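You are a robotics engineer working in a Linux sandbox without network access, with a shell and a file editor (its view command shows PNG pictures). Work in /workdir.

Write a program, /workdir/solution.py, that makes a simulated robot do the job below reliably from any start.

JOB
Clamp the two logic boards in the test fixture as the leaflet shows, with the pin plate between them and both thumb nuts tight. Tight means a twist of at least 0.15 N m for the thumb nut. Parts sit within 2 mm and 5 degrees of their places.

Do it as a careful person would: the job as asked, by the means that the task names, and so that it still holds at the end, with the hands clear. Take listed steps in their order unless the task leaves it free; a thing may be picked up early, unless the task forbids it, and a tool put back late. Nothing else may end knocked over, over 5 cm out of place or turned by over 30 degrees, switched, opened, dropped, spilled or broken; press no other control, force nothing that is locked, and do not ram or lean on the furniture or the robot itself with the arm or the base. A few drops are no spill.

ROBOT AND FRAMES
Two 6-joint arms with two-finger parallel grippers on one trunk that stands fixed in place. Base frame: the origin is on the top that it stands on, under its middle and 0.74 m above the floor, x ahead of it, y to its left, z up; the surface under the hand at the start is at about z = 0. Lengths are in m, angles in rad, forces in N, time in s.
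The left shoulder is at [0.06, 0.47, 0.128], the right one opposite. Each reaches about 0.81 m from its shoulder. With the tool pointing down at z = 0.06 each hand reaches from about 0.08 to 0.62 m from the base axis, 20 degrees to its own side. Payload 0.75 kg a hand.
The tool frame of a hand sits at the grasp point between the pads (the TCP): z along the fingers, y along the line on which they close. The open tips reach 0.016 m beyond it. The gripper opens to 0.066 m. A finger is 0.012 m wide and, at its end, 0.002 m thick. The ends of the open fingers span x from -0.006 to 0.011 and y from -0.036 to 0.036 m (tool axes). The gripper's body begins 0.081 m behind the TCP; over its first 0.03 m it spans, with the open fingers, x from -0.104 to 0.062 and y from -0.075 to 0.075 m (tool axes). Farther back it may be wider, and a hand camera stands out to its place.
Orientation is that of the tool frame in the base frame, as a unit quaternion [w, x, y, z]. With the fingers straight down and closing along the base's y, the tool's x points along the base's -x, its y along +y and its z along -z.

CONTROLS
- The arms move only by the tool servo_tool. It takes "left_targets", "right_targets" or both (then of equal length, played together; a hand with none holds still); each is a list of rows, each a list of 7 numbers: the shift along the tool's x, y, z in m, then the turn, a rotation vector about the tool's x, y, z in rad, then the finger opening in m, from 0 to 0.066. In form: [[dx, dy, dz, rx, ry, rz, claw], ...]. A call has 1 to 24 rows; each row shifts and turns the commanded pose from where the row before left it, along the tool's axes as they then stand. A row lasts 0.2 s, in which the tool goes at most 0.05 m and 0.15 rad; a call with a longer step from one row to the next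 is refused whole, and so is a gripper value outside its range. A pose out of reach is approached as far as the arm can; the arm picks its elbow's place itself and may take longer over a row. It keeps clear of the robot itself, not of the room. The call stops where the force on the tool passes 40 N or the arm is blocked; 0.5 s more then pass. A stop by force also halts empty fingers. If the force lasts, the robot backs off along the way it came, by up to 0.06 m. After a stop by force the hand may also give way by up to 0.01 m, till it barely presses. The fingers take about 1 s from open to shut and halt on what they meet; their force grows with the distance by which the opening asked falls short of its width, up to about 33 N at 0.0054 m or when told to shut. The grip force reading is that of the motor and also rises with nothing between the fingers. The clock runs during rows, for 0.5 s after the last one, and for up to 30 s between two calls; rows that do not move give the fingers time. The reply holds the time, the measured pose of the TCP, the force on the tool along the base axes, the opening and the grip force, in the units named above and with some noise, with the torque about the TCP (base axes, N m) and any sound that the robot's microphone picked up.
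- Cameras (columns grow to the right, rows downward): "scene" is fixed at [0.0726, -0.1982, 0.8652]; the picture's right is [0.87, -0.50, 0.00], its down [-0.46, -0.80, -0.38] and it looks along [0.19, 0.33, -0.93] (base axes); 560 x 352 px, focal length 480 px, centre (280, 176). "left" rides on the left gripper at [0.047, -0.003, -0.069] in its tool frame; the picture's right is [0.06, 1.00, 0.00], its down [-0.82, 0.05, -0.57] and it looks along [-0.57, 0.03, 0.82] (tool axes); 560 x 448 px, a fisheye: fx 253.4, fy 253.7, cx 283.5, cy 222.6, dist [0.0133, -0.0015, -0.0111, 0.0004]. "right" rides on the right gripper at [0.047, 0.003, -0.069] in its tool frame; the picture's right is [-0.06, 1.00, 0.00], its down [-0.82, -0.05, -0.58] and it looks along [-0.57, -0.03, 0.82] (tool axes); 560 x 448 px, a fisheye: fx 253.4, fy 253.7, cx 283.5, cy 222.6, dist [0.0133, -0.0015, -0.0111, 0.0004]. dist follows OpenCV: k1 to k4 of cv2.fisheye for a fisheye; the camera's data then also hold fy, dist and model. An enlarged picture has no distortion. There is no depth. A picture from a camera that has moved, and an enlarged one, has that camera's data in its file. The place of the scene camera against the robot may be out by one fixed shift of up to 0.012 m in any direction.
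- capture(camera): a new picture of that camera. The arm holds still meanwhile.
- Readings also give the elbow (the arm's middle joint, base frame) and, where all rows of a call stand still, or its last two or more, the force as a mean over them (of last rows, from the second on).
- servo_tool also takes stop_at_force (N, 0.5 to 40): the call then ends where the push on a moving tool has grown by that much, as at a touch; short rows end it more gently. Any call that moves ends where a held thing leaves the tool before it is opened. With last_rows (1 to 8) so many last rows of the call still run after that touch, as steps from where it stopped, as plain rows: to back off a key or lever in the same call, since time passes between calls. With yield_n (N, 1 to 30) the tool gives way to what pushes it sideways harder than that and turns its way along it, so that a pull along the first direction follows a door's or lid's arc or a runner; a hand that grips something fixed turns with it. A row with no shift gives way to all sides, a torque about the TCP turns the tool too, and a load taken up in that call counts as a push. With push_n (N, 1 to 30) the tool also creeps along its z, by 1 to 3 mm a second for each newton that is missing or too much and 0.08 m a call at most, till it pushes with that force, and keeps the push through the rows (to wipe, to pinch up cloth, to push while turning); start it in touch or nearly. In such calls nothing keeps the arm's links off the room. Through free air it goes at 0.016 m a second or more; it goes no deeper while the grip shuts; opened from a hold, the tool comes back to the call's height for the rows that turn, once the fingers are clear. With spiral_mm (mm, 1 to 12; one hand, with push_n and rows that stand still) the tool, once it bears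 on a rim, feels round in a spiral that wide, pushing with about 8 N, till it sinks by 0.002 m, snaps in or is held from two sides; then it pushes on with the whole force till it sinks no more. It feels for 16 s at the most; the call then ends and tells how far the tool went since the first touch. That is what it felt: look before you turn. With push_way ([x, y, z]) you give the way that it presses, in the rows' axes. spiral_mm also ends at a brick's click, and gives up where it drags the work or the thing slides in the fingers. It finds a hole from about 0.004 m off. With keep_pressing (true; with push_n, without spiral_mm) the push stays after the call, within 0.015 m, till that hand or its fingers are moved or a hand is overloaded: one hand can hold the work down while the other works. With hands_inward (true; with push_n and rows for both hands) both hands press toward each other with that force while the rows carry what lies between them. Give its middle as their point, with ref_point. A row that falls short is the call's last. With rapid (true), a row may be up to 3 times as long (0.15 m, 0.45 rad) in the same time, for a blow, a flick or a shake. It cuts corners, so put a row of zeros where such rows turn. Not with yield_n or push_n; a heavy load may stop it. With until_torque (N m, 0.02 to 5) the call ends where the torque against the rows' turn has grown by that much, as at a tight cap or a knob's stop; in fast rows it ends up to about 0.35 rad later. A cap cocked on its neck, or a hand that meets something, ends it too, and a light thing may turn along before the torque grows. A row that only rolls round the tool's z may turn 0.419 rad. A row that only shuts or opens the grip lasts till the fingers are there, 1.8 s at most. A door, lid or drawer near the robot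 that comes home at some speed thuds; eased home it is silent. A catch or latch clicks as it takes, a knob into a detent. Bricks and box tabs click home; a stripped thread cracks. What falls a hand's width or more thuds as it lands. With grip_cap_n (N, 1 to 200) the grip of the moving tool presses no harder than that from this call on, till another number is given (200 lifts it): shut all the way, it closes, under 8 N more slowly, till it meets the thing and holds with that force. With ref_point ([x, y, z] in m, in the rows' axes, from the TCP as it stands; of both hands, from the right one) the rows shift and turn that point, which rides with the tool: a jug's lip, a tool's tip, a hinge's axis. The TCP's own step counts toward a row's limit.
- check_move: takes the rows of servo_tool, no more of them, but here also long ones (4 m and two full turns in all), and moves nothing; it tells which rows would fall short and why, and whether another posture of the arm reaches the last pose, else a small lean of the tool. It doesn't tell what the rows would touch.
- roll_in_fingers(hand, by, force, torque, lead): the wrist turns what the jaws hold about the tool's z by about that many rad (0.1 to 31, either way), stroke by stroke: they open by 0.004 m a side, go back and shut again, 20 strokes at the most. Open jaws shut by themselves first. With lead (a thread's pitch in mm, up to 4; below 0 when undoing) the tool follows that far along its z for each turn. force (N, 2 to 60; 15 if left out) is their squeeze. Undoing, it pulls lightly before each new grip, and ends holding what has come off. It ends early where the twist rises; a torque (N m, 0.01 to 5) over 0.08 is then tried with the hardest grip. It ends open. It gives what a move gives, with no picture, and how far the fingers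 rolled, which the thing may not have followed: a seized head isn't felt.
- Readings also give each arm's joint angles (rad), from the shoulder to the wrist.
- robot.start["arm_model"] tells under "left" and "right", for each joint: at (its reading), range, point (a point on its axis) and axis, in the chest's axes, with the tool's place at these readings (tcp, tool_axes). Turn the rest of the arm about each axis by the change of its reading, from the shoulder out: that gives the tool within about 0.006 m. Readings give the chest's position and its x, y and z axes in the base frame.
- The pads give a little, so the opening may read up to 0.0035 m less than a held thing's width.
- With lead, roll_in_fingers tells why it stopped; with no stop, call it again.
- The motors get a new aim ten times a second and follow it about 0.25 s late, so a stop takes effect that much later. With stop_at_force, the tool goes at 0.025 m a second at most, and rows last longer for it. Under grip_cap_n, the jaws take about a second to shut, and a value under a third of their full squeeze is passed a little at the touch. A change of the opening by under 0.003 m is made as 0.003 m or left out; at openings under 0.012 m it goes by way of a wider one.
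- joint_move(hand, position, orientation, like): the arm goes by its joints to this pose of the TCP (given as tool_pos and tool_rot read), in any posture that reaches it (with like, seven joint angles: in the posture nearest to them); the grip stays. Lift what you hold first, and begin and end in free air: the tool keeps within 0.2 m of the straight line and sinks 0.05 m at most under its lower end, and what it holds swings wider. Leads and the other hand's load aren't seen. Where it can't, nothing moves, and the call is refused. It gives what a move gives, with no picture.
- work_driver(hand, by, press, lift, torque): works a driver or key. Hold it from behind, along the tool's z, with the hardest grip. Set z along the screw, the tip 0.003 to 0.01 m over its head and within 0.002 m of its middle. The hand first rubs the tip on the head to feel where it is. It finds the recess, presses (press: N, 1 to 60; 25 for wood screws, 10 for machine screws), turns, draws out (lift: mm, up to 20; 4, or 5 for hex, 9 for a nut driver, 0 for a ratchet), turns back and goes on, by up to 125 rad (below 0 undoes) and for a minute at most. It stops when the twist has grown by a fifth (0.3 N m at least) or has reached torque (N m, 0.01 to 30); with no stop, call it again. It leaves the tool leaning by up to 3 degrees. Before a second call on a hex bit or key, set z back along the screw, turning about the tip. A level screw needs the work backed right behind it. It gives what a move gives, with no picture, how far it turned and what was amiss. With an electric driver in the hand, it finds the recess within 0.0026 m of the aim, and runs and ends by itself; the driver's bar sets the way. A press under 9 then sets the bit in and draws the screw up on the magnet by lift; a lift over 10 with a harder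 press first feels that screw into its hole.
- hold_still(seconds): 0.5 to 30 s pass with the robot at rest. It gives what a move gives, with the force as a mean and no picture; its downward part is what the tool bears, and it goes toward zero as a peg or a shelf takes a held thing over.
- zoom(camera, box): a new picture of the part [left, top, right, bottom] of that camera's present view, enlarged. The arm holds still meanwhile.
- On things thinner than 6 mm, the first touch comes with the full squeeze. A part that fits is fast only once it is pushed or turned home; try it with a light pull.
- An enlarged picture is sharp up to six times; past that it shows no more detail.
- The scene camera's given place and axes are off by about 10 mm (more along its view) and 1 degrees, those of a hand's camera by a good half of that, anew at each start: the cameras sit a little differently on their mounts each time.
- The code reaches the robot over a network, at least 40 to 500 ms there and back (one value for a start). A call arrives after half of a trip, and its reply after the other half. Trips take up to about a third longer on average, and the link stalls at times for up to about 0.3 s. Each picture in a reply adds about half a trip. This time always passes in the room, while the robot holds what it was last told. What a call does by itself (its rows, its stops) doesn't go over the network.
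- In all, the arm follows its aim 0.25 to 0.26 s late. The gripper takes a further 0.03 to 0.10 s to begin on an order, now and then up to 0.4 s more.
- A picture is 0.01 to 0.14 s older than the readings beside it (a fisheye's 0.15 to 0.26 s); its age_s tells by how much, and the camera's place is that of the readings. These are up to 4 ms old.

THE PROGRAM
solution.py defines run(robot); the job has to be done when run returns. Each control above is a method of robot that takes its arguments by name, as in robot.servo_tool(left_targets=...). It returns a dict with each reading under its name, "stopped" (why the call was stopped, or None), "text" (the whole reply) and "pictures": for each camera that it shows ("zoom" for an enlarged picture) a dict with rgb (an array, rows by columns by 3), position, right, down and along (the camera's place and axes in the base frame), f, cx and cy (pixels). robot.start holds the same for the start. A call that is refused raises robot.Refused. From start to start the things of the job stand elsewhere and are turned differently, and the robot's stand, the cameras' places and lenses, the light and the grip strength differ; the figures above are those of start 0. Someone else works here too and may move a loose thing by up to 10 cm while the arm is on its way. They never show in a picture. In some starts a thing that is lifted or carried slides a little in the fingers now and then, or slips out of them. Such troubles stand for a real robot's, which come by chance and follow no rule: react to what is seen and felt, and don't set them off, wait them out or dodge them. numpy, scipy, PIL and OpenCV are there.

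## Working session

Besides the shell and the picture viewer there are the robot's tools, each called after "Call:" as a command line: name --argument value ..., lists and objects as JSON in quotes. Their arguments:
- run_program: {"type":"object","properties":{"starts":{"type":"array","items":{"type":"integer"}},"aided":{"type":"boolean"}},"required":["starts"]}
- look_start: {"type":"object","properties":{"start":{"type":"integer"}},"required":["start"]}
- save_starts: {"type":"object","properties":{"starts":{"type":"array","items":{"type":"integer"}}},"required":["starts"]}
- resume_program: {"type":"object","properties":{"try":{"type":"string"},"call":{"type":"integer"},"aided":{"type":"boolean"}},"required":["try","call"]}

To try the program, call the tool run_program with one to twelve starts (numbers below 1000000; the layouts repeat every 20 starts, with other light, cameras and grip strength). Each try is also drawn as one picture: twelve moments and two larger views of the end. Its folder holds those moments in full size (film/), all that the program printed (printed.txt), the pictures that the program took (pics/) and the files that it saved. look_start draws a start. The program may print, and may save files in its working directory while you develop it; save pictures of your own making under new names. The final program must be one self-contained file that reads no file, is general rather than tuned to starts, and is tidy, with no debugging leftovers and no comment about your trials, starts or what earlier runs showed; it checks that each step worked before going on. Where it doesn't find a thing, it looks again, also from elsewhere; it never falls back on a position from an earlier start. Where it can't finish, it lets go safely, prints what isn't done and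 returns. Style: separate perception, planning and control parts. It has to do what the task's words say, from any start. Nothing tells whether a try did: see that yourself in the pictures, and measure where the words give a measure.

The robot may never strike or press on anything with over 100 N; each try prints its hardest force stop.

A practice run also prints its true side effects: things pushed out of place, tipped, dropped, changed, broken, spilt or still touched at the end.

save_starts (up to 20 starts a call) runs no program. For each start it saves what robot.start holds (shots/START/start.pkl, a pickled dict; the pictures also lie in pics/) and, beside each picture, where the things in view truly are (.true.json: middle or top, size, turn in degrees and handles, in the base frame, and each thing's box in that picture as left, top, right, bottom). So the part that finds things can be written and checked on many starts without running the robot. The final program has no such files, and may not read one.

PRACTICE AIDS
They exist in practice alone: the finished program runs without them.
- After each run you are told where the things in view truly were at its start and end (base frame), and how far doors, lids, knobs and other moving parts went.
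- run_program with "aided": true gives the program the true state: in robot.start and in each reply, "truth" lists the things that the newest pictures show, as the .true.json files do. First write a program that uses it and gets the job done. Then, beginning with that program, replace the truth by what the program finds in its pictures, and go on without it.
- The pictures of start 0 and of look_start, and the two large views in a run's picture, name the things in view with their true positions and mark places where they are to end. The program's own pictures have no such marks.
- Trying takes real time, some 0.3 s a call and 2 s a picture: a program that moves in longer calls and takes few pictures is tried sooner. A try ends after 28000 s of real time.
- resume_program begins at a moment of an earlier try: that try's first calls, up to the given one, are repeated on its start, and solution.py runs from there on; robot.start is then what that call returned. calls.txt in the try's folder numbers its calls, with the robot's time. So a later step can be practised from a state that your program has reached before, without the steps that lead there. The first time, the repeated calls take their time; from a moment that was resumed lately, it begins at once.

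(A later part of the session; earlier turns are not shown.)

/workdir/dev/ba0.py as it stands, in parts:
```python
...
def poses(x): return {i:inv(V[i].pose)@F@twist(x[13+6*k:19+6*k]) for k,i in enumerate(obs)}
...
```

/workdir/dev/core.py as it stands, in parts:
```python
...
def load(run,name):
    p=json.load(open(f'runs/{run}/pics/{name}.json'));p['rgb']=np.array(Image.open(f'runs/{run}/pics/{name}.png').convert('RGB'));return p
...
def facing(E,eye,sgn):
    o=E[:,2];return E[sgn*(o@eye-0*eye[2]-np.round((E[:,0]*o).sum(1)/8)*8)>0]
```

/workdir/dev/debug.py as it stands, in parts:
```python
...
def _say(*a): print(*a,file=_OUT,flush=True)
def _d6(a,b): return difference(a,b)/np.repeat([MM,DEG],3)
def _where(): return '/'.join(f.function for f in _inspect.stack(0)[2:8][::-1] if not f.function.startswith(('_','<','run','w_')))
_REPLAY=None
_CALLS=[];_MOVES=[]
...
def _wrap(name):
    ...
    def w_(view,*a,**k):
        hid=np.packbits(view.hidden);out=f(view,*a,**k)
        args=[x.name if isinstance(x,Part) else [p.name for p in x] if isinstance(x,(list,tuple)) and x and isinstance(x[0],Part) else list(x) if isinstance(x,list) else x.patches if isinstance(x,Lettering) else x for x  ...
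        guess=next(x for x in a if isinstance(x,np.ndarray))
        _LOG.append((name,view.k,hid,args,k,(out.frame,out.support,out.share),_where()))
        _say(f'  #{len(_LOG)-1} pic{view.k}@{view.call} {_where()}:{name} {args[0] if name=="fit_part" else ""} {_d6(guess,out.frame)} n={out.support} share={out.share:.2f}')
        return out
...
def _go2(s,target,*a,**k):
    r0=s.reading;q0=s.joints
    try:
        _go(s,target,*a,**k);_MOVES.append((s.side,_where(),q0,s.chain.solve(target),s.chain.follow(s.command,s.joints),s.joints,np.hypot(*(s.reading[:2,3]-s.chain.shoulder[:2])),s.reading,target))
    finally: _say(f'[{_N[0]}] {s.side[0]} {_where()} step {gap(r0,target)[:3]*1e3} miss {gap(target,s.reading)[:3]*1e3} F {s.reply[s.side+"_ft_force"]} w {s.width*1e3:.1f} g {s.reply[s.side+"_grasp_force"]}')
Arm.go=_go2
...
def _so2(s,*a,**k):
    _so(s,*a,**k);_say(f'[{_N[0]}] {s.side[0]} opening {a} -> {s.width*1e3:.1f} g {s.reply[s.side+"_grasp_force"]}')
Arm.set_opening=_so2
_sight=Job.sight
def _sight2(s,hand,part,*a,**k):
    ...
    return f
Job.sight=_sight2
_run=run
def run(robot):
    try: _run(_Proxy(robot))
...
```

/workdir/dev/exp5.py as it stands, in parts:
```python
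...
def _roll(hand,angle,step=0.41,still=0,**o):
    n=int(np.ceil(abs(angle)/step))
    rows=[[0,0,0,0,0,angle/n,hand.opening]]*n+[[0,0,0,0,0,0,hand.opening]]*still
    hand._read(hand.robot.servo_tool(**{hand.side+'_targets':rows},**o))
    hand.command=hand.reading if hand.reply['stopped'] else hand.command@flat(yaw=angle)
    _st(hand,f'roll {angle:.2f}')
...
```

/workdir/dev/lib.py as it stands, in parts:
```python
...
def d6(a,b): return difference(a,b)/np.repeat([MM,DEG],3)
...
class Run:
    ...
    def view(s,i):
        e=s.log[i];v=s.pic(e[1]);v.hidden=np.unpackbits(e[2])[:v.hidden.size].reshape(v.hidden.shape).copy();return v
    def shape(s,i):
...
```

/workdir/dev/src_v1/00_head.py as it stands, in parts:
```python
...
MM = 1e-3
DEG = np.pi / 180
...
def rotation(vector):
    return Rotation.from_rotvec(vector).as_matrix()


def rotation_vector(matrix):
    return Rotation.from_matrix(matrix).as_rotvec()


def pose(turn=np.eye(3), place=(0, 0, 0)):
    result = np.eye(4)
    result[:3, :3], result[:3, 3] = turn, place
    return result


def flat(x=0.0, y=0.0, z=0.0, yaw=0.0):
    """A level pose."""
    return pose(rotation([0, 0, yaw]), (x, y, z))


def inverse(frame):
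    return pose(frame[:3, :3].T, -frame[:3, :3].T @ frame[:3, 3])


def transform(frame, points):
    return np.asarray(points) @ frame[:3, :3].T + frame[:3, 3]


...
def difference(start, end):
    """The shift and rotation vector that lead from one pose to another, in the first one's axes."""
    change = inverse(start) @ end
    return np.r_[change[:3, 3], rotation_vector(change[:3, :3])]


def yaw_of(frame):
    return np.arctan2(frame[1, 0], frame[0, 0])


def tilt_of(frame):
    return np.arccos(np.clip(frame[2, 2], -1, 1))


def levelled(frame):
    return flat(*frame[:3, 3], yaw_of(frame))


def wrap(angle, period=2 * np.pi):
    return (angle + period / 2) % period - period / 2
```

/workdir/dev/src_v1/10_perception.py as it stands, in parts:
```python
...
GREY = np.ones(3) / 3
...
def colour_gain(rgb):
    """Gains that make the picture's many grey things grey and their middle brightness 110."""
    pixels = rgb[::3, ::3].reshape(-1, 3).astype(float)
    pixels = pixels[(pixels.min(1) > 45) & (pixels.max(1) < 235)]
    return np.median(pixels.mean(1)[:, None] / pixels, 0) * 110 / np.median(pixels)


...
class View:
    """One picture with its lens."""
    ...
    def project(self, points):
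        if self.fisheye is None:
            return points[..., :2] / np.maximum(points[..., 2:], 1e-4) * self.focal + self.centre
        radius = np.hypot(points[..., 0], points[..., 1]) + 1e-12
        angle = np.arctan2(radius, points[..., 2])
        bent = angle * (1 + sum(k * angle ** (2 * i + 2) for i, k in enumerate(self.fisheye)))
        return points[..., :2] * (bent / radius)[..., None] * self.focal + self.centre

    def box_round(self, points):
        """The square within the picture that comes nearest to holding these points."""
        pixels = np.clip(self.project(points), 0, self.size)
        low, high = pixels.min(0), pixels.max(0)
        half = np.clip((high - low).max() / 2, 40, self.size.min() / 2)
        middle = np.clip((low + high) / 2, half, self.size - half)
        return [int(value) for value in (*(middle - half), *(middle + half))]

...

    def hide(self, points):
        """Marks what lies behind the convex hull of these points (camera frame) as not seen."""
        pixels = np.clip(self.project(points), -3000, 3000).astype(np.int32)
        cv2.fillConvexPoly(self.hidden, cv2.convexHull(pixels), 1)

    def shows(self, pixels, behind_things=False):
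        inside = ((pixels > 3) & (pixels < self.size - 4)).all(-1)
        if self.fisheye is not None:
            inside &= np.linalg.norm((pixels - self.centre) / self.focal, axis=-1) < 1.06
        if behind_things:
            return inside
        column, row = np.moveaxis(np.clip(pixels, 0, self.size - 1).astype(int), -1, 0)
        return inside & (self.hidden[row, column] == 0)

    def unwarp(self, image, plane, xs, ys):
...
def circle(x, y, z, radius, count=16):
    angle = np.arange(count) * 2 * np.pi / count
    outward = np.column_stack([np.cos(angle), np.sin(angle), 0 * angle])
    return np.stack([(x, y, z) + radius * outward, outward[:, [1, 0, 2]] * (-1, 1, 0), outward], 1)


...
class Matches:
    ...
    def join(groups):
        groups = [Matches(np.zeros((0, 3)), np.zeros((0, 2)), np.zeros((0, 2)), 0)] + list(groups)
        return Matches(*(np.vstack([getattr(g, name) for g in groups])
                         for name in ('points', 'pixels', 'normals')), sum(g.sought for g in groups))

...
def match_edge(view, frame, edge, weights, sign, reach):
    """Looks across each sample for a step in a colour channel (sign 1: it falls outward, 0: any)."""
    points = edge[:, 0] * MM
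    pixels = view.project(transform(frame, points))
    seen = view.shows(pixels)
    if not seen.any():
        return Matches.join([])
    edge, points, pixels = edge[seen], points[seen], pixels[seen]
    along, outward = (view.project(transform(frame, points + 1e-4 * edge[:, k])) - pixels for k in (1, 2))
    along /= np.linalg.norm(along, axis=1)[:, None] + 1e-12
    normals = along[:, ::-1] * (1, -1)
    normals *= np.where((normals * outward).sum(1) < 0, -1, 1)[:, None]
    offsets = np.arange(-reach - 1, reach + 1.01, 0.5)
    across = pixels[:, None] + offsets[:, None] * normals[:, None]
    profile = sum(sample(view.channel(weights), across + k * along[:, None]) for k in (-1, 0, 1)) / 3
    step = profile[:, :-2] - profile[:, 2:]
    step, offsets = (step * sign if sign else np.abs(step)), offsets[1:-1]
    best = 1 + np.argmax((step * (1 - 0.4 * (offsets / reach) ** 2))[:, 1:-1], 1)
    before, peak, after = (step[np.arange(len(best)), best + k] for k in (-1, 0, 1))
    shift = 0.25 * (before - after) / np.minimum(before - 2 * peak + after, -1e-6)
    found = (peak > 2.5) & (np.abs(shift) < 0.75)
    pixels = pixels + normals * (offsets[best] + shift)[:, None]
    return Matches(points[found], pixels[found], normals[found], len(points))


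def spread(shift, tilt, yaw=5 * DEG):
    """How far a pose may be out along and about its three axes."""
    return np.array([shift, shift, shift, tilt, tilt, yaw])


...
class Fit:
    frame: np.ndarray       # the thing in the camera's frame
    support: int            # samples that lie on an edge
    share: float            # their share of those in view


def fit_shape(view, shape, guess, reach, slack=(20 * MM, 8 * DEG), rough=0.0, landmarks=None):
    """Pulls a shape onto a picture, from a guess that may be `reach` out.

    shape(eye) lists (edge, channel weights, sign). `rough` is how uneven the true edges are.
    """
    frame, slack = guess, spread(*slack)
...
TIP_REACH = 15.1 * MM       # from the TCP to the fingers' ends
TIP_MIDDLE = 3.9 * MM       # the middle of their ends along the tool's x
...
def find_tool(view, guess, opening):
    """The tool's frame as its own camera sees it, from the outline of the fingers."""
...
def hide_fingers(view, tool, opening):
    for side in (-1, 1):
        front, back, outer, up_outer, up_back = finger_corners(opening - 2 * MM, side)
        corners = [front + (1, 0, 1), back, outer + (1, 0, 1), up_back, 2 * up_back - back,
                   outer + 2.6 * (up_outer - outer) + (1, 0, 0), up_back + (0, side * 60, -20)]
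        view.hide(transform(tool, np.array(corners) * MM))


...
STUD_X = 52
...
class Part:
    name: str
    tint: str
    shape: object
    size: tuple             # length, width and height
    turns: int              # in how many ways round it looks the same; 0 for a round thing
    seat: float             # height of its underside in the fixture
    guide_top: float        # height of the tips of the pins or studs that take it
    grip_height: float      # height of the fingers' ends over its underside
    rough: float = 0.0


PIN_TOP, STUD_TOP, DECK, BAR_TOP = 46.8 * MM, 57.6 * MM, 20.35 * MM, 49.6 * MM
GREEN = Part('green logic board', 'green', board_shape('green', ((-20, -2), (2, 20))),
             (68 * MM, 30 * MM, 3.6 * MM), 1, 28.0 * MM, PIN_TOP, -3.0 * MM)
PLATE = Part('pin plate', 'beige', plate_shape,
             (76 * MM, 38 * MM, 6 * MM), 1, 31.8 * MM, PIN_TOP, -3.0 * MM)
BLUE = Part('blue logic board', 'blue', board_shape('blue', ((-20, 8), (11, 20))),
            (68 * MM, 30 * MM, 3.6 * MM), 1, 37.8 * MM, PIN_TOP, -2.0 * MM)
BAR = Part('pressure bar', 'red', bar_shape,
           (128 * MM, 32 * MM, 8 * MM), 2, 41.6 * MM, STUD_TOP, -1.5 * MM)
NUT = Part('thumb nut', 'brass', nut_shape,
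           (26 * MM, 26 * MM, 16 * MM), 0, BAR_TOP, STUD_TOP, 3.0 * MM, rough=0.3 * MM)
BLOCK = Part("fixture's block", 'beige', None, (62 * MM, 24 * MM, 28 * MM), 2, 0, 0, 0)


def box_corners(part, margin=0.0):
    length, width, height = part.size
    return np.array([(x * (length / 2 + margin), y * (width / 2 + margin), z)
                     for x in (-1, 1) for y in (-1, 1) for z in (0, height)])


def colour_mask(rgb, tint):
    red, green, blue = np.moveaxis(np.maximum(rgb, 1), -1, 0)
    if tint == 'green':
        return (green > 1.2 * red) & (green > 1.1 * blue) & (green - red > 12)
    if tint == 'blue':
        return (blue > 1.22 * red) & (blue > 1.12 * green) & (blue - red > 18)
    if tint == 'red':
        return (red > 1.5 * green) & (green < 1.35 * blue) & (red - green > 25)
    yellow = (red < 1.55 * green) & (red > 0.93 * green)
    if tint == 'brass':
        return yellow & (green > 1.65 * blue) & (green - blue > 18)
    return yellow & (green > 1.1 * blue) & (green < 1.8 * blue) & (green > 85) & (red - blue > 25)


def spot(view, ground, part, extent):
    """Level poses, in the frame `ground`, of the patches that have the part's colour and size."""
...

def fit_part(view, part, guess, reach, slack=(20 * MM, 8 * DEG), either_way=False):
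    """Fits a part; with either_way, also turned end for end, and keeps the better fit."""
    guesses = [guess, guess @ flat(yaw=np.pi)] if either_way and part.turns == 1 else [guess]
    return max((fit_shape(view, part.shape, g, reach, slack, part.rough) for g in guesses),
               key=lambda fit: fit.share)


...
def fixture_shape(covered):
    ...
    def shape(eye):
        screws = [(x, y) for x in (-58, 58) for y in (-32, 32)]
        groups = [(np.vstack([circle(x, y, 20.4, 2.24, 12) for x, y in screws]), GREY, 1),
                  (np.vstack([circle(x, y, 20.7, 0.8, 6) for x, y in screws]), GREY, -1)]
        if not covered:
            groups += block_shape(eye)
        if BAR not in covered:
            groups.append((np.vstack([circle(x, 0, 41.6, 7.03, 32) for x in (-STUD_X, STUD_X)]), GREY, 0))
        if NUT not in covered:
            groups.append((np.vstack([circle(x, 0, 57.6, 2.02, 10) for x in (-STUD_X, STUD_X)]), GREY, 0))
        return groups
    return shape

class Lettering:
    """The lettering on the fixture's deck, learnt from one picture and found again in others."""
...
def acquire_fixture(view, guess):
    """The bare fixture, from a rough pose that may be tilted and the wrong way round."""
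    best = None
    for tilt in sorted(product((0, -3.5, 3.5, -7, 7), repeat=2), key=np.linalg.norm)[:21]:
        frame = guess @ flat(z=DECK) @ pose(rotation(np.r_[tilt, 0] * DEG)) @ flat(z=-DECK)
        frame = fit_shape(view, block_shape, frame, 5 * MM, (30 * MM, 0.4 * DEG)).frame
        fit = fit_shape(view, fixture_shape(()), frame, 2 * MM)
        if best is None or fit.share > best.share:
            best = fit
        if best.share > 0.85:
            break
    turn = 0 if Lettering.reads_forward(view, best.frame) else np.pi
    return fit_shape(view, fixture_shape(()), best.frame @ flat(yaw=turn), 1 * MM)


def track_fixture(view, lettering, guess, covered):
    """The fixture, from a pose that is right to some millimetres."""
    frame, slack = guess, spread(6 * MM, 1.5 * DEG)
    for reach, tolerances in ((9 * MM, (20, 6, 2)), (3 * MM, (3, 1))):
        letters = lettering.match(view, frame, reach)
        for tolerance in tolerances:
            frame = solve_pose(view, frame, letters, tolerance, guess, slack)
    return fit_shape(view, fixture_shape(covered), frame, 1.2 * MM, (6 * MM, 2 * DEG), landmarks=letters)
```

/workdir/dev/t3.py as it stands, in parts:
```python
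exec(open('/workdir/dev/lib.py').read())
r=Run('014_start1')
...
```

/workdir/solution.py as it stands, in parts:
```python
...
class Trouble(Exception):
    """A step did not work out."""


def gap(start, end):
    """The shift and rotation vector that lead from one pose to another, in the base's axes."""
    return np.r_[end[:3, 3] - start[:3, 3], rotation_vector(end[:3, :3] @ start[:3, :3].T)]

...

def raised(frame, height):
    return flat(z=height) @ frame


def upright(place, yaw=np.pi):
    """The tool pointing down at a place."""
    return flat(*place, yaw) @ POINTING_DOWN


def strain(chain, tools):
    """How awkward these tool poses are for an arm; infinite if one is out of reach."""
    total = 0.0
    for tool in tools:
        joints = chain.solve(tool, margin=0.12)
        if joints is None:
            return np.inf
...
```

```bash
cd /workdir; python3 - <<'EOF'
p='src/10_perception.py';s=open(p).read()
def rep(a,b):
    global s
    assert s.count(a)==1,(s.count(a),a)
    s=s.replace(a,b)
rep('''    def hide(self, points):
        """Marks what lies behind the convex hull of these points (camera frame) as not seen."""
        pixels = np.clip(self.project(points), -3000, 3000).astype(np.int32)
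        cv2.fillConvexPoly(self.hidden, cv2.convexHull(pixels), 1)

    def shows(self, pixels, behind_things=False):
        inside = ((pixels > 3) & (pixels < self.size - 4)).all(-1)
        if self.fisheye is not None:
            inside &= np.linalg.norm((pixels - self.centre) / self.focal, axis=-1) < 1.06
        if behind_things:
            return inside
        column, row = np.moveaxis(np.clip(pixels, 0, self.size - 1).astype(int), -1, 0)
        return inside & (self.hidden[row, column] == 0)
''','''    def hide(self, points, below=255):
        """Marks the convex hull of these points (camera frame) as hiding all below a height (mm)."""
        hull = cv2.convexHull(np.clip(self.project(points), -3000, 3000).astype(np.int32))
        self.hidden = np.maximum(self.hidden, cv2.fillConvexPoly(np.zeros_like(self.hidden), hull, int(below)))

    def shows(self, pixels, heights=0):
        inside = ((pixels > 3) & (pixels < self.size - 4)).all(-1)
        if self.fisheye is not None:
            inside &= np.linalg.norm((pixels - self.centre) / self.focal, axis=-1) < 1.06
        column, row = np.moveaxis(np.clip(pixels, 0, self.size - 1).astype(int), -1, 0)
        return inside & (self.hidden[row, column] <= np.maximum(heights, 0))
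''')
rep("    seen = view.shows(pixels)\n    if not seen.any():","    seen = view.shows(pixels, edge[:, 0, 2])\n    if not seen.any():")
rep('''    share: float            # their share of those in view
''','''    share: float            # their share of those in view

    def beats(self, other):
        return other is None or self.support * self.share > other.support * other.share

    def holds(self, support=60):
        return self.support >= support and self.share > 0.62
''')
rep('''    grip_height: float      # height of the fingers' ends over its underside
''','''    ledge: float            # height of what lies under the fingers there
    grip_height: float      # height of the fingers' ends over its underside
''')
rep("1, 28.0 * MM, PIN_TOP, -3.0 * MM)","1, 28.0 * MM, PIN_TOP, DECK, -4.0 * MM)")
rep("1, 31.8 * MM, PIN_TOP, -3.0 * MM)","1, 31.8 * MM, PIN_TOP, DECK, -3.5 * MM)")
rep("1, 37.8 * MM, PIN_TOP, -2.0 * MM)","1, 37.8 * MM, PIN_TOP, PLATE_TOP, -2.5 * MM)")
rep("2, 41.6 * MM, STUD_TOP, -1.5 * MM)","2, 41.6 * MM, STUD_TOP, PLATE_TOP, -1.5 * MM)")
rep("0, BAR_TOP, STUD_TOP, 3.0 * MM, rough","0, BAR_TOP, STUD_TOP, BAR_TOP, 3.5 * MM, rough")
rep("2, 0, 0, 0)","2, 0, 0, 0, 0)")
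rep("PIN_TOP, STUD_TOP, DECK, BAR_TOP = 46.8 * MM, 57.6 * MM, 20.35 * MM, 49.6 * MM",
    "DECK, PLATE_TOP, PIN_TOP, BAR_TOP, STUD_TOP = np.array([20.35, 37.8, 46.8, 49.6, 57.6]) * MM")
rep('''def box_corners(part, margin=0.0):
    length, width, height = part.size
    return np.array([(x * (length / 2 + margin), y * (width / 2 + margin), z)
                     for x in (-1, 1) for y in (-1, 1) for z in (0, height)])
''','''def hull(part, margin=0.0):
    """The corners of a prism round a part."""
    length, width, height = part.size
    corners = list(product((-1, 1), repeat=2)) if part.turns else circle(0, 0, 0, 1.02)[:, 0, :2]
    return np.array([(x * (length / 2 + margin), y * (width / 2 + margin), z)
                     for x, y in corners for z in (0, height)])
''')
rep('''def fit_part(view, part, guess, reach, slack=(20 * MM, 8 * DEG), either_way=False):
    """Fits a part; with either_way, also turned end for end, and keeps the better fit."""
    guesses = [guess, guess @ flat(yaw=np.pi)] if either_way and part.turns == 1 else [guess]
    return max((fit_shape(view, part.shape, g, reach, slack, part.rough) for g in guesses),
               key=lambda fit: fit.share)
''','''def fit_part(view, part, guesses):
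    """The best fit from these guesses, each tried as it is, then more loosely, then tilted."""
    trials = [(2.5, 0, 0), (6, 0, 0), (6, 20, 0), (6, -20, 0), (6, 0, 20), (6, 0, -20)]
    best = None
    for reach, *tilt in trials:
        for guess in guesses:
            frame = tilted(guess, tilt, part.size[2])
            fit = fit_shape(view, part.shape, frame, reach * MM, rough=part.rough)
            best = fit if fit.beats(best) else best
        if best.holds() and best.share > 0.8:
            break
    return best


def find_part(view, part, guess):
    """A part near a level guess. It may lie higher, tilted or end for end."""
    plane = guess @ flat(yaw=0)
    patches = spot(view, plane, part, ((-0.09, 0.09), (-0.09, 0.09)))
    if not patches:
        return None
    patch = plane @ min(patches, key=lambda frame: np.hypot(*frame[:2, 3]))
    eye_height = inverse(patch)[2, 3]
    guesses = [pose(patch[:3, :3], patch[:3, 3] * (1 - rise / eye_height)) for rise in (0, 35 * MM)]
    fit = fit_part(view, part, guesses)
    if part.turns == 1:
        turned = fit_part(view, part, [fit.frame @ flat(yaw=np.pi)])
        fit = turned if turned.beats(fit) else fit
    return fit if fit.holds() else None
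'''.replace("    plane = guess @ flat(yaw=0)\n","").replace("plane","guess"))
rep("        frame = guess @ flat(z=DECK) @ pose(rotation(np.r_[tilt, 0] * DEG)) @ flat(z=-DECK)\n        frame = fit_shape(view, block_shape, frame, 5 * MM",
    "        frame = fit_shape(view, block_shape, tilted(guess, tilt, DECK), 5 * MM")
rep('''        if NUT not in covered:
            groups.append((np.vstack([circle(x, 0, 57.6, 2.02, 10) for x in (-STUD_X, STUD_X)]), GREY, 0))
        return groups
''','''        return groups + [(np.vstack([circle(x, 0, 57.6, 2.02, 16) for x in (-STUD_X, STUD_X)]), GREY, 0)]
''')
rep('''def track_fixture(view, lettering, guess, covered):
    """The fixture, from a pose that is right to some millimetres."""
    frame, slack = guess, spread(6 * MM, 1.5 * DEG)
''','''def track_fixture(view, lettering, guess, covered, tilt):
    """The fixture, from a pose that is right to some millimetres and to about this tilt."""
    frame, slack = guess, spread(6 * MM, tilt)
''')
rep("frame, 1.2 * MM, (6 * MM, 2 * DEG), landmarks=letters)","frame, 1.2 * MM, (6 * MM, tilt), landmarks=letters)")
open(p,'w').write(s)

p='src/00_head.py';s=open(p).read()
rep('''def wrap(angle''','''def raised(frame, height):
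    return flat(z=height) @ frame


def tilted(frame, degrees, pivot):
    """A pose turned about its own x and y, round a point on its z."""
    return frame @ flat(z=pivot) @ pose(rotation(np.r_[degrees, 0] * DEG)) @ flat(z=-pivot)


def apart(one, other):
    """The level distance between two poses."""
    return np.linalg.norm(one[:2, 3] - other[:2, 3])


def wrap(angle''')
open(p,'w').write(s)
EOF
cat > src/20_planning.py <<'EOF'
# ======================================================================================
# Planning: kinematics, paths and grips
# ======================================================================================

class Trouble(Exception):
    """A step did not work out."""


def gap(start, end):
    """The shift and rotation vector that lead from one pose to another, in the base's axes."""
    return np.r_[end[:3, 3] - start[:3, 3], rotation_vector(end[:3, :3] @ start[:3, :3].T)]


def bearing(start, end):
    return np.arctan2(end[1] - start[1], end[0] - start[0])


class Chain:
    """An arm's kinematics, from the model in robot.start."""

    def __init__(self, start, side):
        model = start['arm_model'][side]
        self.used = [i for i, axis in enumerate(model['axis']) if any(axis)]
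        chest = pose(Rotation.from_matrix(np.transpose(start['chest axes'])).as_matrix(), start['chest position'])
        self.points = transform(chest, np.array(model['point'])[self.used])
        self.axes = np.array(model['axis'])[self.used] @ chest[:3, :3].T
        self.axes /= np.linalg.norm(self.axes, axis=1)[:, None]
        self.home = np.array(model['at'])[self.used]
        self.limits = np.array(model['range'])[self.used]
        self.tool = chest @ pose(Rotation.from_matrix(np.transpose(model['tool_axes'])).as_matrix(), model['tcp'])
        self.shoulder = self.points[1]

    def forward(self, joints):
        """The tool's pose and its Jacobian (base axes)."""
        frame, points, axes = np.eye(4), [], []
        turns = Rotation.from_rotvec(self.axes * (joints - self.home)[:, None]).as_matrix()
        for turn, point, axis in zip(turns, self.points, self.axes):
            points.append(transform(frame, point))
            axes.append(frame[:3, :3] @ axis)
            frame = frame @ pose(turn, point - turn @ point)
        frame = frame @ self.tool
        return frame, np.hstack([np.cross(axes, frame[:3, 3] - np.array(points)), axes]).T

    def follow(self, target, joints):
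        """The joint angles near the given ones that reach a pose, or None."""
        for _ in range(30):
            frame, jacobian = self.forward(joints)
            error = gap(frame, target)
            if np.abs(error).max() < 1e-5:
                return joints
            step = np.linalg.solve(jacobian.T @ jacobian + 1e-6 * np.eye(6), jacobian.T @ error)
            joints = joints + step * min(1, 0.4 / np.abs(step).max())
        return None

    def solve(self, target, margin=0.03):
        """The elbow-up joint angles that reach a pose and keep this far from their limits, or None."""
        seed = self.home.copy()
        swing = bearing(self.shoulder, target[:3, 3]) - bearing(self.shoulder, self.tool[:3, 3])
        seed[0] += wrap(swing) * self.axes[0, 2]
        seed[5] += wrap(yaw_of(target) - yaw_of(self.tool) - swing) * self.axes[5, 2]
        joints = self.follow(target, seed)
        if joints is None:
            return None
        joints[5] = wrap(joints[5])
        inside = (joints > self.limits[:, 0] + margin) & (joints < self.limits[:, 1] - margin)
        return joints if inside.all() else None

    def path(self, joints, target, stride):
        """Joint angles, row by row, that take the tool along a straight line and ease in and out."""
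        end = self.solve(target)
        if end is None:
            raise Trouble('a pose is out of reach')
        start = self.forward(joints)[0]
        shift = target[:3, 3] - start[:3, 3]
        turn = max(np.abs(end - joints).max(), abs(end[0] - joints[0]) + abs(end[5] - joints[5]))
        count = int(max(np.linalg.norm(shift) / stride, turn / 0.085)) + 1
        steps = []
        for time in np.arange(1, count + 1) / count:
            share = time * time * (3 - 2 * time)
            between = joints + share * (end - joints)
            steps.append(self.follow(pose(self.forward(between)[0][:3, :3], start[:3, 3] + share * shift), between))
            if steps[-1] is None:
                raise Trouble('a path leaves the reach of the arm')
        return steps

    def yaw_for_roll(self, place, roll):
        """The yaw that the tool has, pointing down at a place, with the wrist rolled this far."""
        return bearing(self.shoulder, place) + np.pi - roll


POINTING_DOWN = pose(np.diag([1.0, -1.0, -1.0]))
TRAVEL_HEIGHT = 95 * MM     # of the TCP over the fixture's foot
STROKE = 2.6                # the wrist turns a nut from -STROKE to STROKE
FIXTURE_SIZE = (132 * MM, 80 * MM)
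GRIPPER_BODY = [(x, y, -81 * MM) for x in (-104 * MM, 62 * MM) for y in (-75 * MM, 75 * MM)]


def upright(place, yaw=np.pi):
    """The tool pointing down at a place."""
    return flat(*place, yaw) @ POINTING_DOWN


def grip_pose(part, yaw, pitch=0.0):
    """The tool's pose in the frame of a part that it holds. A round part lies on the wrist's axis."""
    tip = (TIP_MIDDLE if part.turns else 0, 0, TIP_REACH)
    return (flat(z=part.grip_height, yaw=yaw) @ POINTING_DOWN
            @ pose(rotation([0, pitch, 0])) @ pose(place=np.negative(tip)))


def clear_opening(part):
    """The opening with which the fingers pass on both sides of a part."""
    return part.size[1] + 12 * MM


def strain(hand, tools):
    """How awkward these tool poses are for an arm; infinite if one is out of reach."""
    total = 0.0
    for tool in tools:
        joints = hand.chain.solve(hand.as_read(tool), margin=0.12)
        if joints is None:
            return np.inf
        total += 0.1 / joints[2] + 0.02 * joints[5] ** 2
    return total / len(tools)


def crowding(tool, opening, fixture, things):
    """How near the fingers come to other things, and how far the gripper leaves the work area."""
    fingers = transform(tool, [(x, side * (opening / 2 + out), TIP_REACH) for side in (-1, 1)
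                               for x, out in ((-7 * MM, 3 * MM), (12 * MM, 8 * MM))])
    room = np.inf
    for size, frame in [(FIXTURE_SIZE, fixture)] + [(thing.part.size[:2], thing.frame) for thing in things]:
        outside = np.abs(transform(inverse(frame), fingers)[:, :2]) - np.divide(size, 2)
        room = min(room, outside.max(1).min())
    overhang = np.linalg.norm(transform(tool, GRIPPER_BODY)[:, :2] - fixture[:2, 3], axis=1).max() - 0.18
    return np.clip(1 - room / (10 * MM), 0, 2) + 3 * max(overhang, 0)


@dataclass(eq=False)
class Thing:
    part: Part
    frame: np.ndarray


@dataclass
class Plan:
    hand: object
    thing: Thing
    grip: np.ndarray        # the tool in the part's frame
    goal: np.ndarray        # the part's place in the fixture's frame, at height 0


def ways_to_place(hand, part, places):
    """The grips and goals among which a hand can choose."""
    for place in places:
        if part.turns:
            for yaw, pitch, turn in product((0, np.pi), (0, -8, 8, -16, 16), range(part.turns)):
                yield grip_pose(part, yaw, pitch * DEG), place @ flat(yaw=turn * np.pi), abs(pitch * DEG)
        else:
            at_stud = hand.chain.yaw_for_roll((hand.fixture @ place)[:3, 3], -STROKE) - yaw_of(hand.fixture)
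            for yaw in np.arange(0, 360, 30) * DEG:
                yield grip_pose(part, yaw), place @ flat(yaw=at_stud - yaw), 0.0


def choose_plan(hands, choices, places, things):
    """The easiest way to bring one of these things to one of these places."""
    best, least = None, np.inf
    for hand, thing in product(hands, choices):
        part, others = thing.part, [other for other in things if other is not thing]
        for grip, goal, cost in ways_to_place(hand, part, places):
            cost += crowding(thing.frame @ grip, clear_opening(part), hand.fixture, others)
            if cost < least:
                tools = [thing.frame @ grip, hand.fixture @ raised(goal, part.seat) @ grip]
                tools += [raised(tool, hand.ground + TRAVEL_HEIGHT - tool[2, 3]) for tool in tools]
                cost += strain(hand, tools)
            if cost < least:
                best, least = Plan(hand, thing, grip, goal), cost
    if best is None:
        raise Trouble(f'neither hand can bring the {choices[0].part.name} to its place')
    return best


def misplacement(part, relative):
    """How far the worse end of a part lies from its goal, sideways."""
    ends = np.array([(side * 0.4 * part.size[0] * bool(part.turns), 0, 0) for side in (-1, 1)])
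    turn = wrap(yaw_of(relative), 2 * np.pi / max(part.turns, 1))
    return np.linalg.norm(transform(flat(*relative[:2, 3], 0, turn), ends) - ends, axis=1).max()


def is_seated(part, relative):
    """Whether a pose, given in the frame of the part's goal, is the part's seat."""
    return (misplacement(part, relative) < 1.8 * MM and abs(relative[2, 3] - part.seat) < 2 * MM
            and tilt_of(relative) < 3.5 * DEG)
EOF
cat > src/30_control.py <<'EOF'
# ======================================================================================
# Control: one arm with its gripper and its camera
# ======================================================================================

FULL_OPENING = 0.066
MAX_ROWS = 24


class Arm:
    """Moves an arm by its readings, making up for the sag and the friction of its joints.

    A joint only follows once its aim trails or leads by some slack (the two rows below).
    The slack grows with the load, and is refined from where each free move ends.
    """
    SLACK = np.array([(-2.2, 0, -2.5, -2.5, -3, -3.5), (2.2, -3, -2, 2.5, 3, 3.5)]) * 1e-3
    SLACK_PER_REACH = np.array([(0, -63, -33, 0, 0, 0), (0, 0, 0, 0, 0, 0)]) * 1e-3
    STICKING = np.array([0.8, 2.0, 1.5, 1.5, 1.5, 2.0]) * 1e-3

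    def __init__(self, robot, side):
        self.robot, self.side = robot, side
        self.chain = Chain(robot.start, side)
        self.slack = self.SLACK.copy()
        self.opening = FULL_OPENING
        self.sinking_force = 0.0        # the upward force reading while sinking through free air
        self._read(robot.start)
        self.command, self.command_known = self.reading, False

    def _call(self, control, **arguments):
        try:
            return getattr(self.robot, control)(**arguments)
        except self.robot.Refused as refusal:
            raise Trouble(f'{control} was refused: {refusal}') from refusal

    def _read(self, reply):
        w, x, y, z = reply[self.side + '_tool_rot']
        self.reading = pose(Rotation.from_quat([x, y, z, w]).as_matrix(), reply[self.side + '_tool_pos'])
        angles = np.array(reply[self.side + '_joint angles'])[self.chain.used]
        joints = self.chain.follow(self.reading, angles)
        self.joints = angles if joints is None else joints
        self.width = reply[self.side + '_grip_width']
        self.force = np.array(reply[self.side + '_ft_force'])
        self.twist = -self.reading[:3, 2] @ reply[self.side + '_moment']

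    @property
    def pressing(self):
        """The force with which the tool bears on what is under it."""
        return self.force[2] - self.sinking_force

    def _aim(self, joints, ways=0.0):
        """The pose to command so that the joints come to these angles, each from its way (-1 to 1)."""
        reach = np.linalg.norm(self.chain.forward(joints)[0][:2, 3] - self.chain.shoulder[:2])
        trail, lead = self.slack + reach * self.SLACK_PER_REACH
        return self.chain.forward(joints + (lead + trail) / 2 + ways * np.maximum(lead - trail, 0) / 2)[0]

    def _send(self, rows, end, **options):
        """Plays rows that bring the commanded pose to `end`. Tells why they stopped, if they did."""
        reply = self._call('servo_tool', **{self.side + '_targets': [[*map(float, row), self.opening] for row in rows]},
                           **options)
        self._read(reply)
        self.command = end
        if reply['stopped']:
            self.command, self.command_known = self.reading, False
        return reply['stopped']

    def _play(self, aims):
        for first in range(0, len(aims), MAX_ROWS):
            batch = aims[first:first + MAX_ROWS]
            stop = self._send([difference(a, b) for a, b in zip([self.command] + batch, batch)], batch[-1])
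            if stop:
                raise Trouble(f'the {self.side} arm {stop}')

    def go(self, target, stride=25 * MM, free=True):
        """One straight move to a pose; `free` if nothing can be touched on the way."""
        steps = [self.joints] + self.chain.path(self.joints, target, stride)
        ways = np.clip((np.array(steps[1:]) - ([steps[0]] + steps[:-2])) / self.STICKING, -1, 1)
        sinks = target[2, 3] < self.reading[2, 3] - 5 * MM
        self._play([self._aim(joints, way) for joints, way in zip(steps, [ways[min(1, len(ways) - 1)], *ways])])
        if free:
            miss = np.clip(steps[-1] - self.joints, -0.012, 0.012)
            self.slack += 0.3 * miss * np.array([1 - ways[-1], 1 + ways[-1]]) / 2
            if sinks:
                self.sinking_force = self.force[2]

    def set_opening(self, opening):
        """Moves the fingers while the arm rests where it is."""
        self.opening = float(opening)
        self._play([self._aim(self.joints)] * 2)

    def roll(self, angle, step=0.41, **options):
        """Turns the wrist alone. Tells whether it got to the end."""
        count = int(abs(angle) / step) + 1
        rows = [(0, 0, 0, 0, 0, angle / count)] * count
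        stop = self._send(rows, self.command @ flat(yaw=angle), **options)
        if stop and 'torque' not in stop:
            raise Trouble(f'the {self.side} arm {stop}')
        return not stop

    def jump(self, target):
        """Goes to a pose by the joints, after which the commanded pose is known exactly."""
        joints = self.chain.solve(target)
        if joints is None:
            raise Trouble('a pose is out of reach')
        aim, like = self._aim(joints), np.zeros(7)
        like[self.chain.used] = joints
        x, y, z, w = Rotation.from_matrix(aim[:3, :3]).as_quat().tolist()
        reply = self._call('joint_move', hand=self.side, position=aim[:3, 3].tolist(), orientation=[w, x, y, z],
                           like=like.tolist())
        self._read(reply)
        self.command, self.command_known = (self.reading, False) if reply['stopped'] else (aim, True)


class Hand(Arm):
    """An arm with its camera, and its own map of where the fixture is.

    The tool truly leans a few degrees from its reading. The map's poses have that taken out.
    """

    def __init__(self, robot, side):
        super().__init__(robot, side)
        picture = robot.start['pictures'][side]
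        self.gain = colour_gain(picture['rgb'])
        self.lens = View(picture, self.gain)
        self.mount = inverse(self.lens.given) @ self.reading      # the tool in the camera's frame
        self.lean = np.eye(3)
        self.levelled_at = self.reading
        self.fixture = None
        self.lettering = None

    @property
    def tool(self):
        return pose(self.lean @ self.reading[:3, :3], self.reading[:3, 3])

    @property
    def camera(self):
        return self.tool @ inverse(self.mount)

    @property
    def ground(self):
        return 0.0 if self.fixture is None else self.fixture[2, 3]

    @property
    def lean_doubt(self):
        """How much the lean may have changed with the arm's posture since it was measured."""
        change = gap(self.levelled_at, self.reading)
        return (0.1 + 3 * np.linalg.norm(change[:3]) + 0.4 * np.linalg.norm(change[3:])) * DEG

    def as_read(self, tool):
        return pose(self.lean.T @ tool[:3, :3], tool[:3, 3])

    def own_side(self, place):
        """The tool pointing down at a place that is given for the left hand."""
        return upright(np.multiply(place, (1, np.sign(self.chain.shoulder[1]), 1)))

    def look(self, points=None):
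        """A picture, enlarged round these points of the map if there are any."""
        if points is None:
            picture = self._call('capture', camera=self.side)['pictures'][self.side]
        else:
            box = self.lens.box_round(transform(inverse(self.camera), points))
            picture = self._call('zoom', camera=self.side, box=box)['pictures']['zoom']
        view = View(picture, self.gain)
        hide_fingers(view, self.mount, self.width)
        return view

    def level_by(self, seen):
        """Takes the fixture, given in the camera's frame, as the measure of what is level."""
        up = (self.camera @ seen)[:3, 2]
        self.lean = rotation(np.cross(up, (0, 0, 1))) @ self.lean
        self.levelled_at = self.reading
        self.fixture = levelled(self.camera @ seen)

    def move(self, tool, **options):
        self.go(self.as_read(tool), **options)

    def lift(self, height):
        """Draws the tool straight up, from where it may touch something."""
        self.move(raised(self.tool, height), stride=8 * MM, free=False)

    def rise(self):
        """Goes straight up until it is over everything on the bench."""
        missing = self.ground + TRAVEL_HEIGHT - self.tool[2, 3]
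        if missing > 6 * MM:
            self.move(raised(self.tool, missing), stride=12 * MM)
        if not self.command_known:
            self.jump(self.reading)

    def travel(self, tool):
        """Goes to a pose over the top of everything on the bench."""
        self.rise()
        missing = self.ground + TRAVEL_HEIGHT - tool[2, 3]
        self.move(raised(tool, max(missing, 0)))
        if missing > 6 * MM:
            self.move(tool, stride=12 * MM)

    def settle(self, tool, sideways, upward, free=True):
        """Goes to a nearby pose and corrects until it is reached about this closely."""
        for _ in range(7):
            miss = gap(self.tool, tool)
            if np.hypot(*miss[:2]) < sideways and abs(miss[2]) < upward and np.abs(miss[3:]).max() < 0.6 * DEG:
                return
            self.move(raised(tool, -miss[2]) if abs(miss[2]) < upward / 2 else tool, stride=8 * MM, free=free)
EOF
cat > src/35_bench.py <<'EOF'
# ======================================================================================
# The bench: looking for things and keeping track of them
# ======================================================================================

BENCH = ((0.0, 0.58), (-0.44, 0.44))
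VANTAGES = ((0.26, 0.10, 0.29), (0.33, 0.20, 0.22), (0.20, 0.02, 0.20), (0.36, 0.05, 0.20))
PARKING = (0.34, 0.33, 0.25)
FIXTURE_CORNERS = np.array([(x * 64 * MM, y * 38 * MM, DECK) for x, y in product((-1, 1), repeat=2)])
FINGER_SPACE = np.array(list(product((-20, 20), (-48, 48), (-20, 20)))) * MM
WANTED = {GREEN: 1, PLATE: 1, BLUE: 1, BAR: 1, NUT: 2}


class Bench:
    """What is known of the things. One hand at a time works over them; the other is parked."""

    def __init__(self, hands):
        self.hands = hands
        self.active = None
        self.loose = []         # things that lie about, in the map of the hand that saw them last
        self.placed = []        # things that are in place, in the fixture's frame

    def use(self, hand):
        if self.active not in (None, hand):
            self.active.travel(self.active.own_side(PARKING))
        self.active = hand

    def lying(self, part):
        return [thing for thing in self.loose if thing.part is part]

    def lacking(self, part):
        return WANTED[part] - sum(thing.part is part for thing in self.loose + self.placed)

    def vantages(self, hand):
        """Takes a hand from one overview to the next."""
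        self.use(hand)
        for place in VANTAGES:
            hand.opening = FULL_OPENING
            hand.travel(hand.own_side(place))
            yield hand.look()

    def survey(self, hand):
        """Finds where the hand's camera sits, the fixture and the loose parts."""
        for view in self.vantages(hand):
            fingers = find_tool(hand.look(transform(hand.tool, FINGER_SPACE)), hand.mount, hand.width)
            if fingers.holds():
                hand.mount = fingers.frame
                if self._find_fixture(hand, view):
                    self._note_parts(hand, view)
                    if self._study_fixture(hand):
                        return
        raise Trouble(f'the {hand.side} hand does not see the fixture')

    def search(self, part):
        """Looks round until at least one loose part of this kind is known."""
        for hand in sorted(self.hands, key=lambda hand: hand is not self.active):
            if not self.lying(part):
                for view in self.vantages(hand):
                    self._note_parts(hand, view)
                    if self.lying(part):
                        break
        if not self.lying(part):
            raise Trouble(f'the {part.name} is nowhere to be seen')

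    def search_fixture(self, hand):
        """Finds the fixture anew, and passes on to the other hand how it has moved."""
        before = hand.fixture
        if not any(self._find_fixture(hand, view) for view in self.vantages(hand)):
            raise Trouble('the fixture is nowhere to be seen')
        if apart(before, hand.fixture) > 12 * MM:
            for other in self.hands:
                if other is not hand:
                    other.fixture = other.fixture @ inverse(before) @ hand.fixture

    def _find_fixture(self, hand, view):
        """Finds the fixture in an overview, by its block or by the flat part that lies on top."""
        top = next((thing.part for thing in self.placed[::-1] if thing.part.turns), BLOCK)
        height = hand.ground + top.seat
        for patch in spot(view, inverse(hand.camera) @ flat(z=height), top, BENCH)[:4]:
            close = hand.look(transform(raised(patch, hand.ground), 1.2 * FIXTURE_CORNERS))
            guess = inverse(hand.camera) @ raised(patch, height)
            if top is BLOCK:
                fit = acquire_fixture(close, guess)
            else:
                fit = find_part(close, top, guess)
                if fit is None:
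                    continue
                frame = facing(top, hand.camera @ fit.frame, hand.fixture) @ flat(z=-top.seat)
                fit = self._track_fixture(hand, close, frame, 1 * DEG)
            if fit.holds(30):
                hand.level_by(fit.frame)
                return True
        return False

    def _study_fixture(self, hand):
        """Measures the bare fixture from where the hand will work, and learns its lettering."""
        over = hand.fixture @ flat(z=TRAVEL_HEIGHT - TIP_REACH + 4 * MM)
        hand.travel(min((over @ grip for grip, _, _ in ways_to_place(hand, GREEN, [flat()])),
                        key=lambda tool: strain(hand, [tool]) + tilt_of(tool @ POINTING_DOWN)))
        view = hand.look(transform(hand.fixture, FIXTURE_CORNERS))
        guess = inverse(hand.camera) @ hand.fixture
        for patch in spot(view, guess, BLOCK, ((-0.06, 0.06), (-0.05, 0.05))):
            fit = acquire_fixture(view, guess @ patch)
            if fit.holds():
                hand.level_by(fit.frame)
                hand.lettering = Lettering(view, fit.frame)
                return True
        return False

    def _track_fixture(self, hand, view, frame, tilt):
        guess = inverse(hand.camera) @ frame
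        for thing in self.placed:
            top = thing.frame[2, 3] + thing.part.size[2]
            view.hide(transform(guess @ thing.frame, hull(thing.part, 1 * MM)), top / MM)
        return track_fixture(view, hand.lettering, guess, [thing.part for thing in self.placed], tilt)

    def _note_parts(self, hand, view):
        height = hand.ground + 6 * MM
        for part in WANTED:
            for patch in spot(view, inverse(hand.camera) @ flat(z=height), part, BENCH)[:5]:
                guess = raised(patch, height)
                if self.lacking(part) and not self._is_known(hand, part, guess):
                    frame = self.identify(hand, part, guess)
                    if frame is not None and not self._is_known(hand, part, frame):
                        self.loose.append(Thing(part, frame))

    def _is_known(self, hand, part, frame):
        known = [thing.frame for thing in self.lying(part)]
        known += [hand.fixture @ thing.frame for thing in self.placed if thing.part is part]
        return any(apart(frame, other) < 22 * MM for other in known)

    def identify(self, hand, part, guess):
        """The pose of a part that lies at about this place, or None."""
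        view = hand.look(transform(guess, hull(part, 16 * MM)))
        fit = find_part(view, part, inverse(hand.camera) @ levelled(guess))
        if fit is None:
            return None
        frame = facing(part, hand.camera @ fit.frame, guess)
        return frame if -25 * MM < frame[2, 3] - hand.ground < 80 * MM and tilt_of(frame) < 45 * DEG else None

    def follow(self, hand, part, frame):
        """Measures a part whose pose is nearly known."""
        view = hand.look(transform(frame, hull(part, 8 * MM)))
        return hand.camera @ self._fit(hand, view, part, frame)

    def sight(self, hand, part, frame):
        """Measures a part that is on or over the fixture, and the fixture in the same picture."""
        view = hand.look(np.vstack([transform(hand.fixture, FIXTURE_CORNERS), transform(frame, hull(part, 4 * MM))]))
        seen = self._fit(hand, view, part, frame)
        view.hide(transform(seen, hull(part, 0.5 * MM)))
        fixture = self._track_fixture(hand, view, hand.fixture, hand.lean_doubt)
        if not fixture.holds(25):
            raise FixtureLost('lost sight of the fixture')
        hand.level_by(fixture.frame)
        return hand.camera @ seen

    @staticmethod
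    def _fit(hand, view, part, frame):
        fit = fit_part(view, part, [inverse(hand.camera) @ frame])
        if not fit.holds():
            raise Trouble(f'lost sight of the {part.name}')
        return fit.frame
EOF
cat > src/40_job.py <<'EOF'
# ======================================================================================
# The job
# ======================================================================================

ATTEMPTS = 7
TOUCH = 3.0             # N
RUN_DOWN_TWIST = 0.10   # N m; a nut that resists this much has met the bar
TIGHT_TWIST = 0.15      # N m
AIMED_TWIST = 0.25      # N m


class Job:
    def __init__(self, robot):
        self.hands = [Hand(robot, side) for side in ('right', 'left')]
        self.bench = Bench(self.hands)
        self.carried = None     # the thing in the fingers, at the pose where it was taken
        self.held = None        # its pose in the tool's frame
        self.to_do = [GREEN, PLATE, BLUE, BAR, NUT, NUT]

    def run(self):
        try:
            for hand in self.hands:
                hand.jump(hand.own_side(PARKING))
            for hand in self.hands:
                self.bench.survey(hand)
            while self.to_do:
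                self.persist(self.to_do[0])
                self.to_do.pop(0)
        except Trouble as trouble:
            print(f'Gave up: {trouble}. Not done:', ', '.join(part.name for part in self.to_do))
        else:
            print('Done: the boards are clamped and both thumb nuts are tight.')
        self.clear_hands()

    def persist(self, part):
        """Does one step of the leaflet, starting it afresh whenever something goes wrong."""
        fixture_lost = False
        for _ in range(ATTEMPTS):
            try:
                self.let_go()
                if fixture_lost:
                    self.bench.search_fixture(self.bench.active)
                    fixture_lost = False
                return self.mount_part(part) if part.turns else self.mount_nut()
            except Trouble as trouble:
                print(f'{part.name}: {trouble}')
                fixture_lost |= isinstance(trouble, FixtureLost)
        raise Trouble(f'the {part.name} would not go on')

    def clear_hands(self):
        for step in (self.let_go, lambda: self.bench.use(None)):
            try:
                step()
            except Trouble as trouble:
                print(f'While clearing the hands: {trouble}')

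    def let_go(self):
        """Puts back what is carried, or frees the fingers, and lifts the hand clear."""
        hand, thing = self.bench.active, self.carried
        if hand is None:
            return
        if thing is not None and self.grips(hand, thing.part):
            hand.travel(raised(thing.frame, 12 * MM) @ inverse(self.held))
            hand.move(raised(thing.frame, 0.5 * MM) @ inverse(self.held), stride=4 * MM, free=False)
            self.bench.loose.append(thing)
        self.carried = None
        if hand.opening == 0 and hand.width > 2 * MM:
            hand.set_opening(min(hand.width + 10 * MM, FULL_OPENING))
        hand.rise()

    # ----------------------------------------------------------------------------------
    # Taking and placing
    # ----------------------------------------------------------------------------------

    @staticmethod
    def grips(hand, part):
        return hand.opening == 0 and -3.5 * MM < hand.width - part.size[1] < 2 * MM

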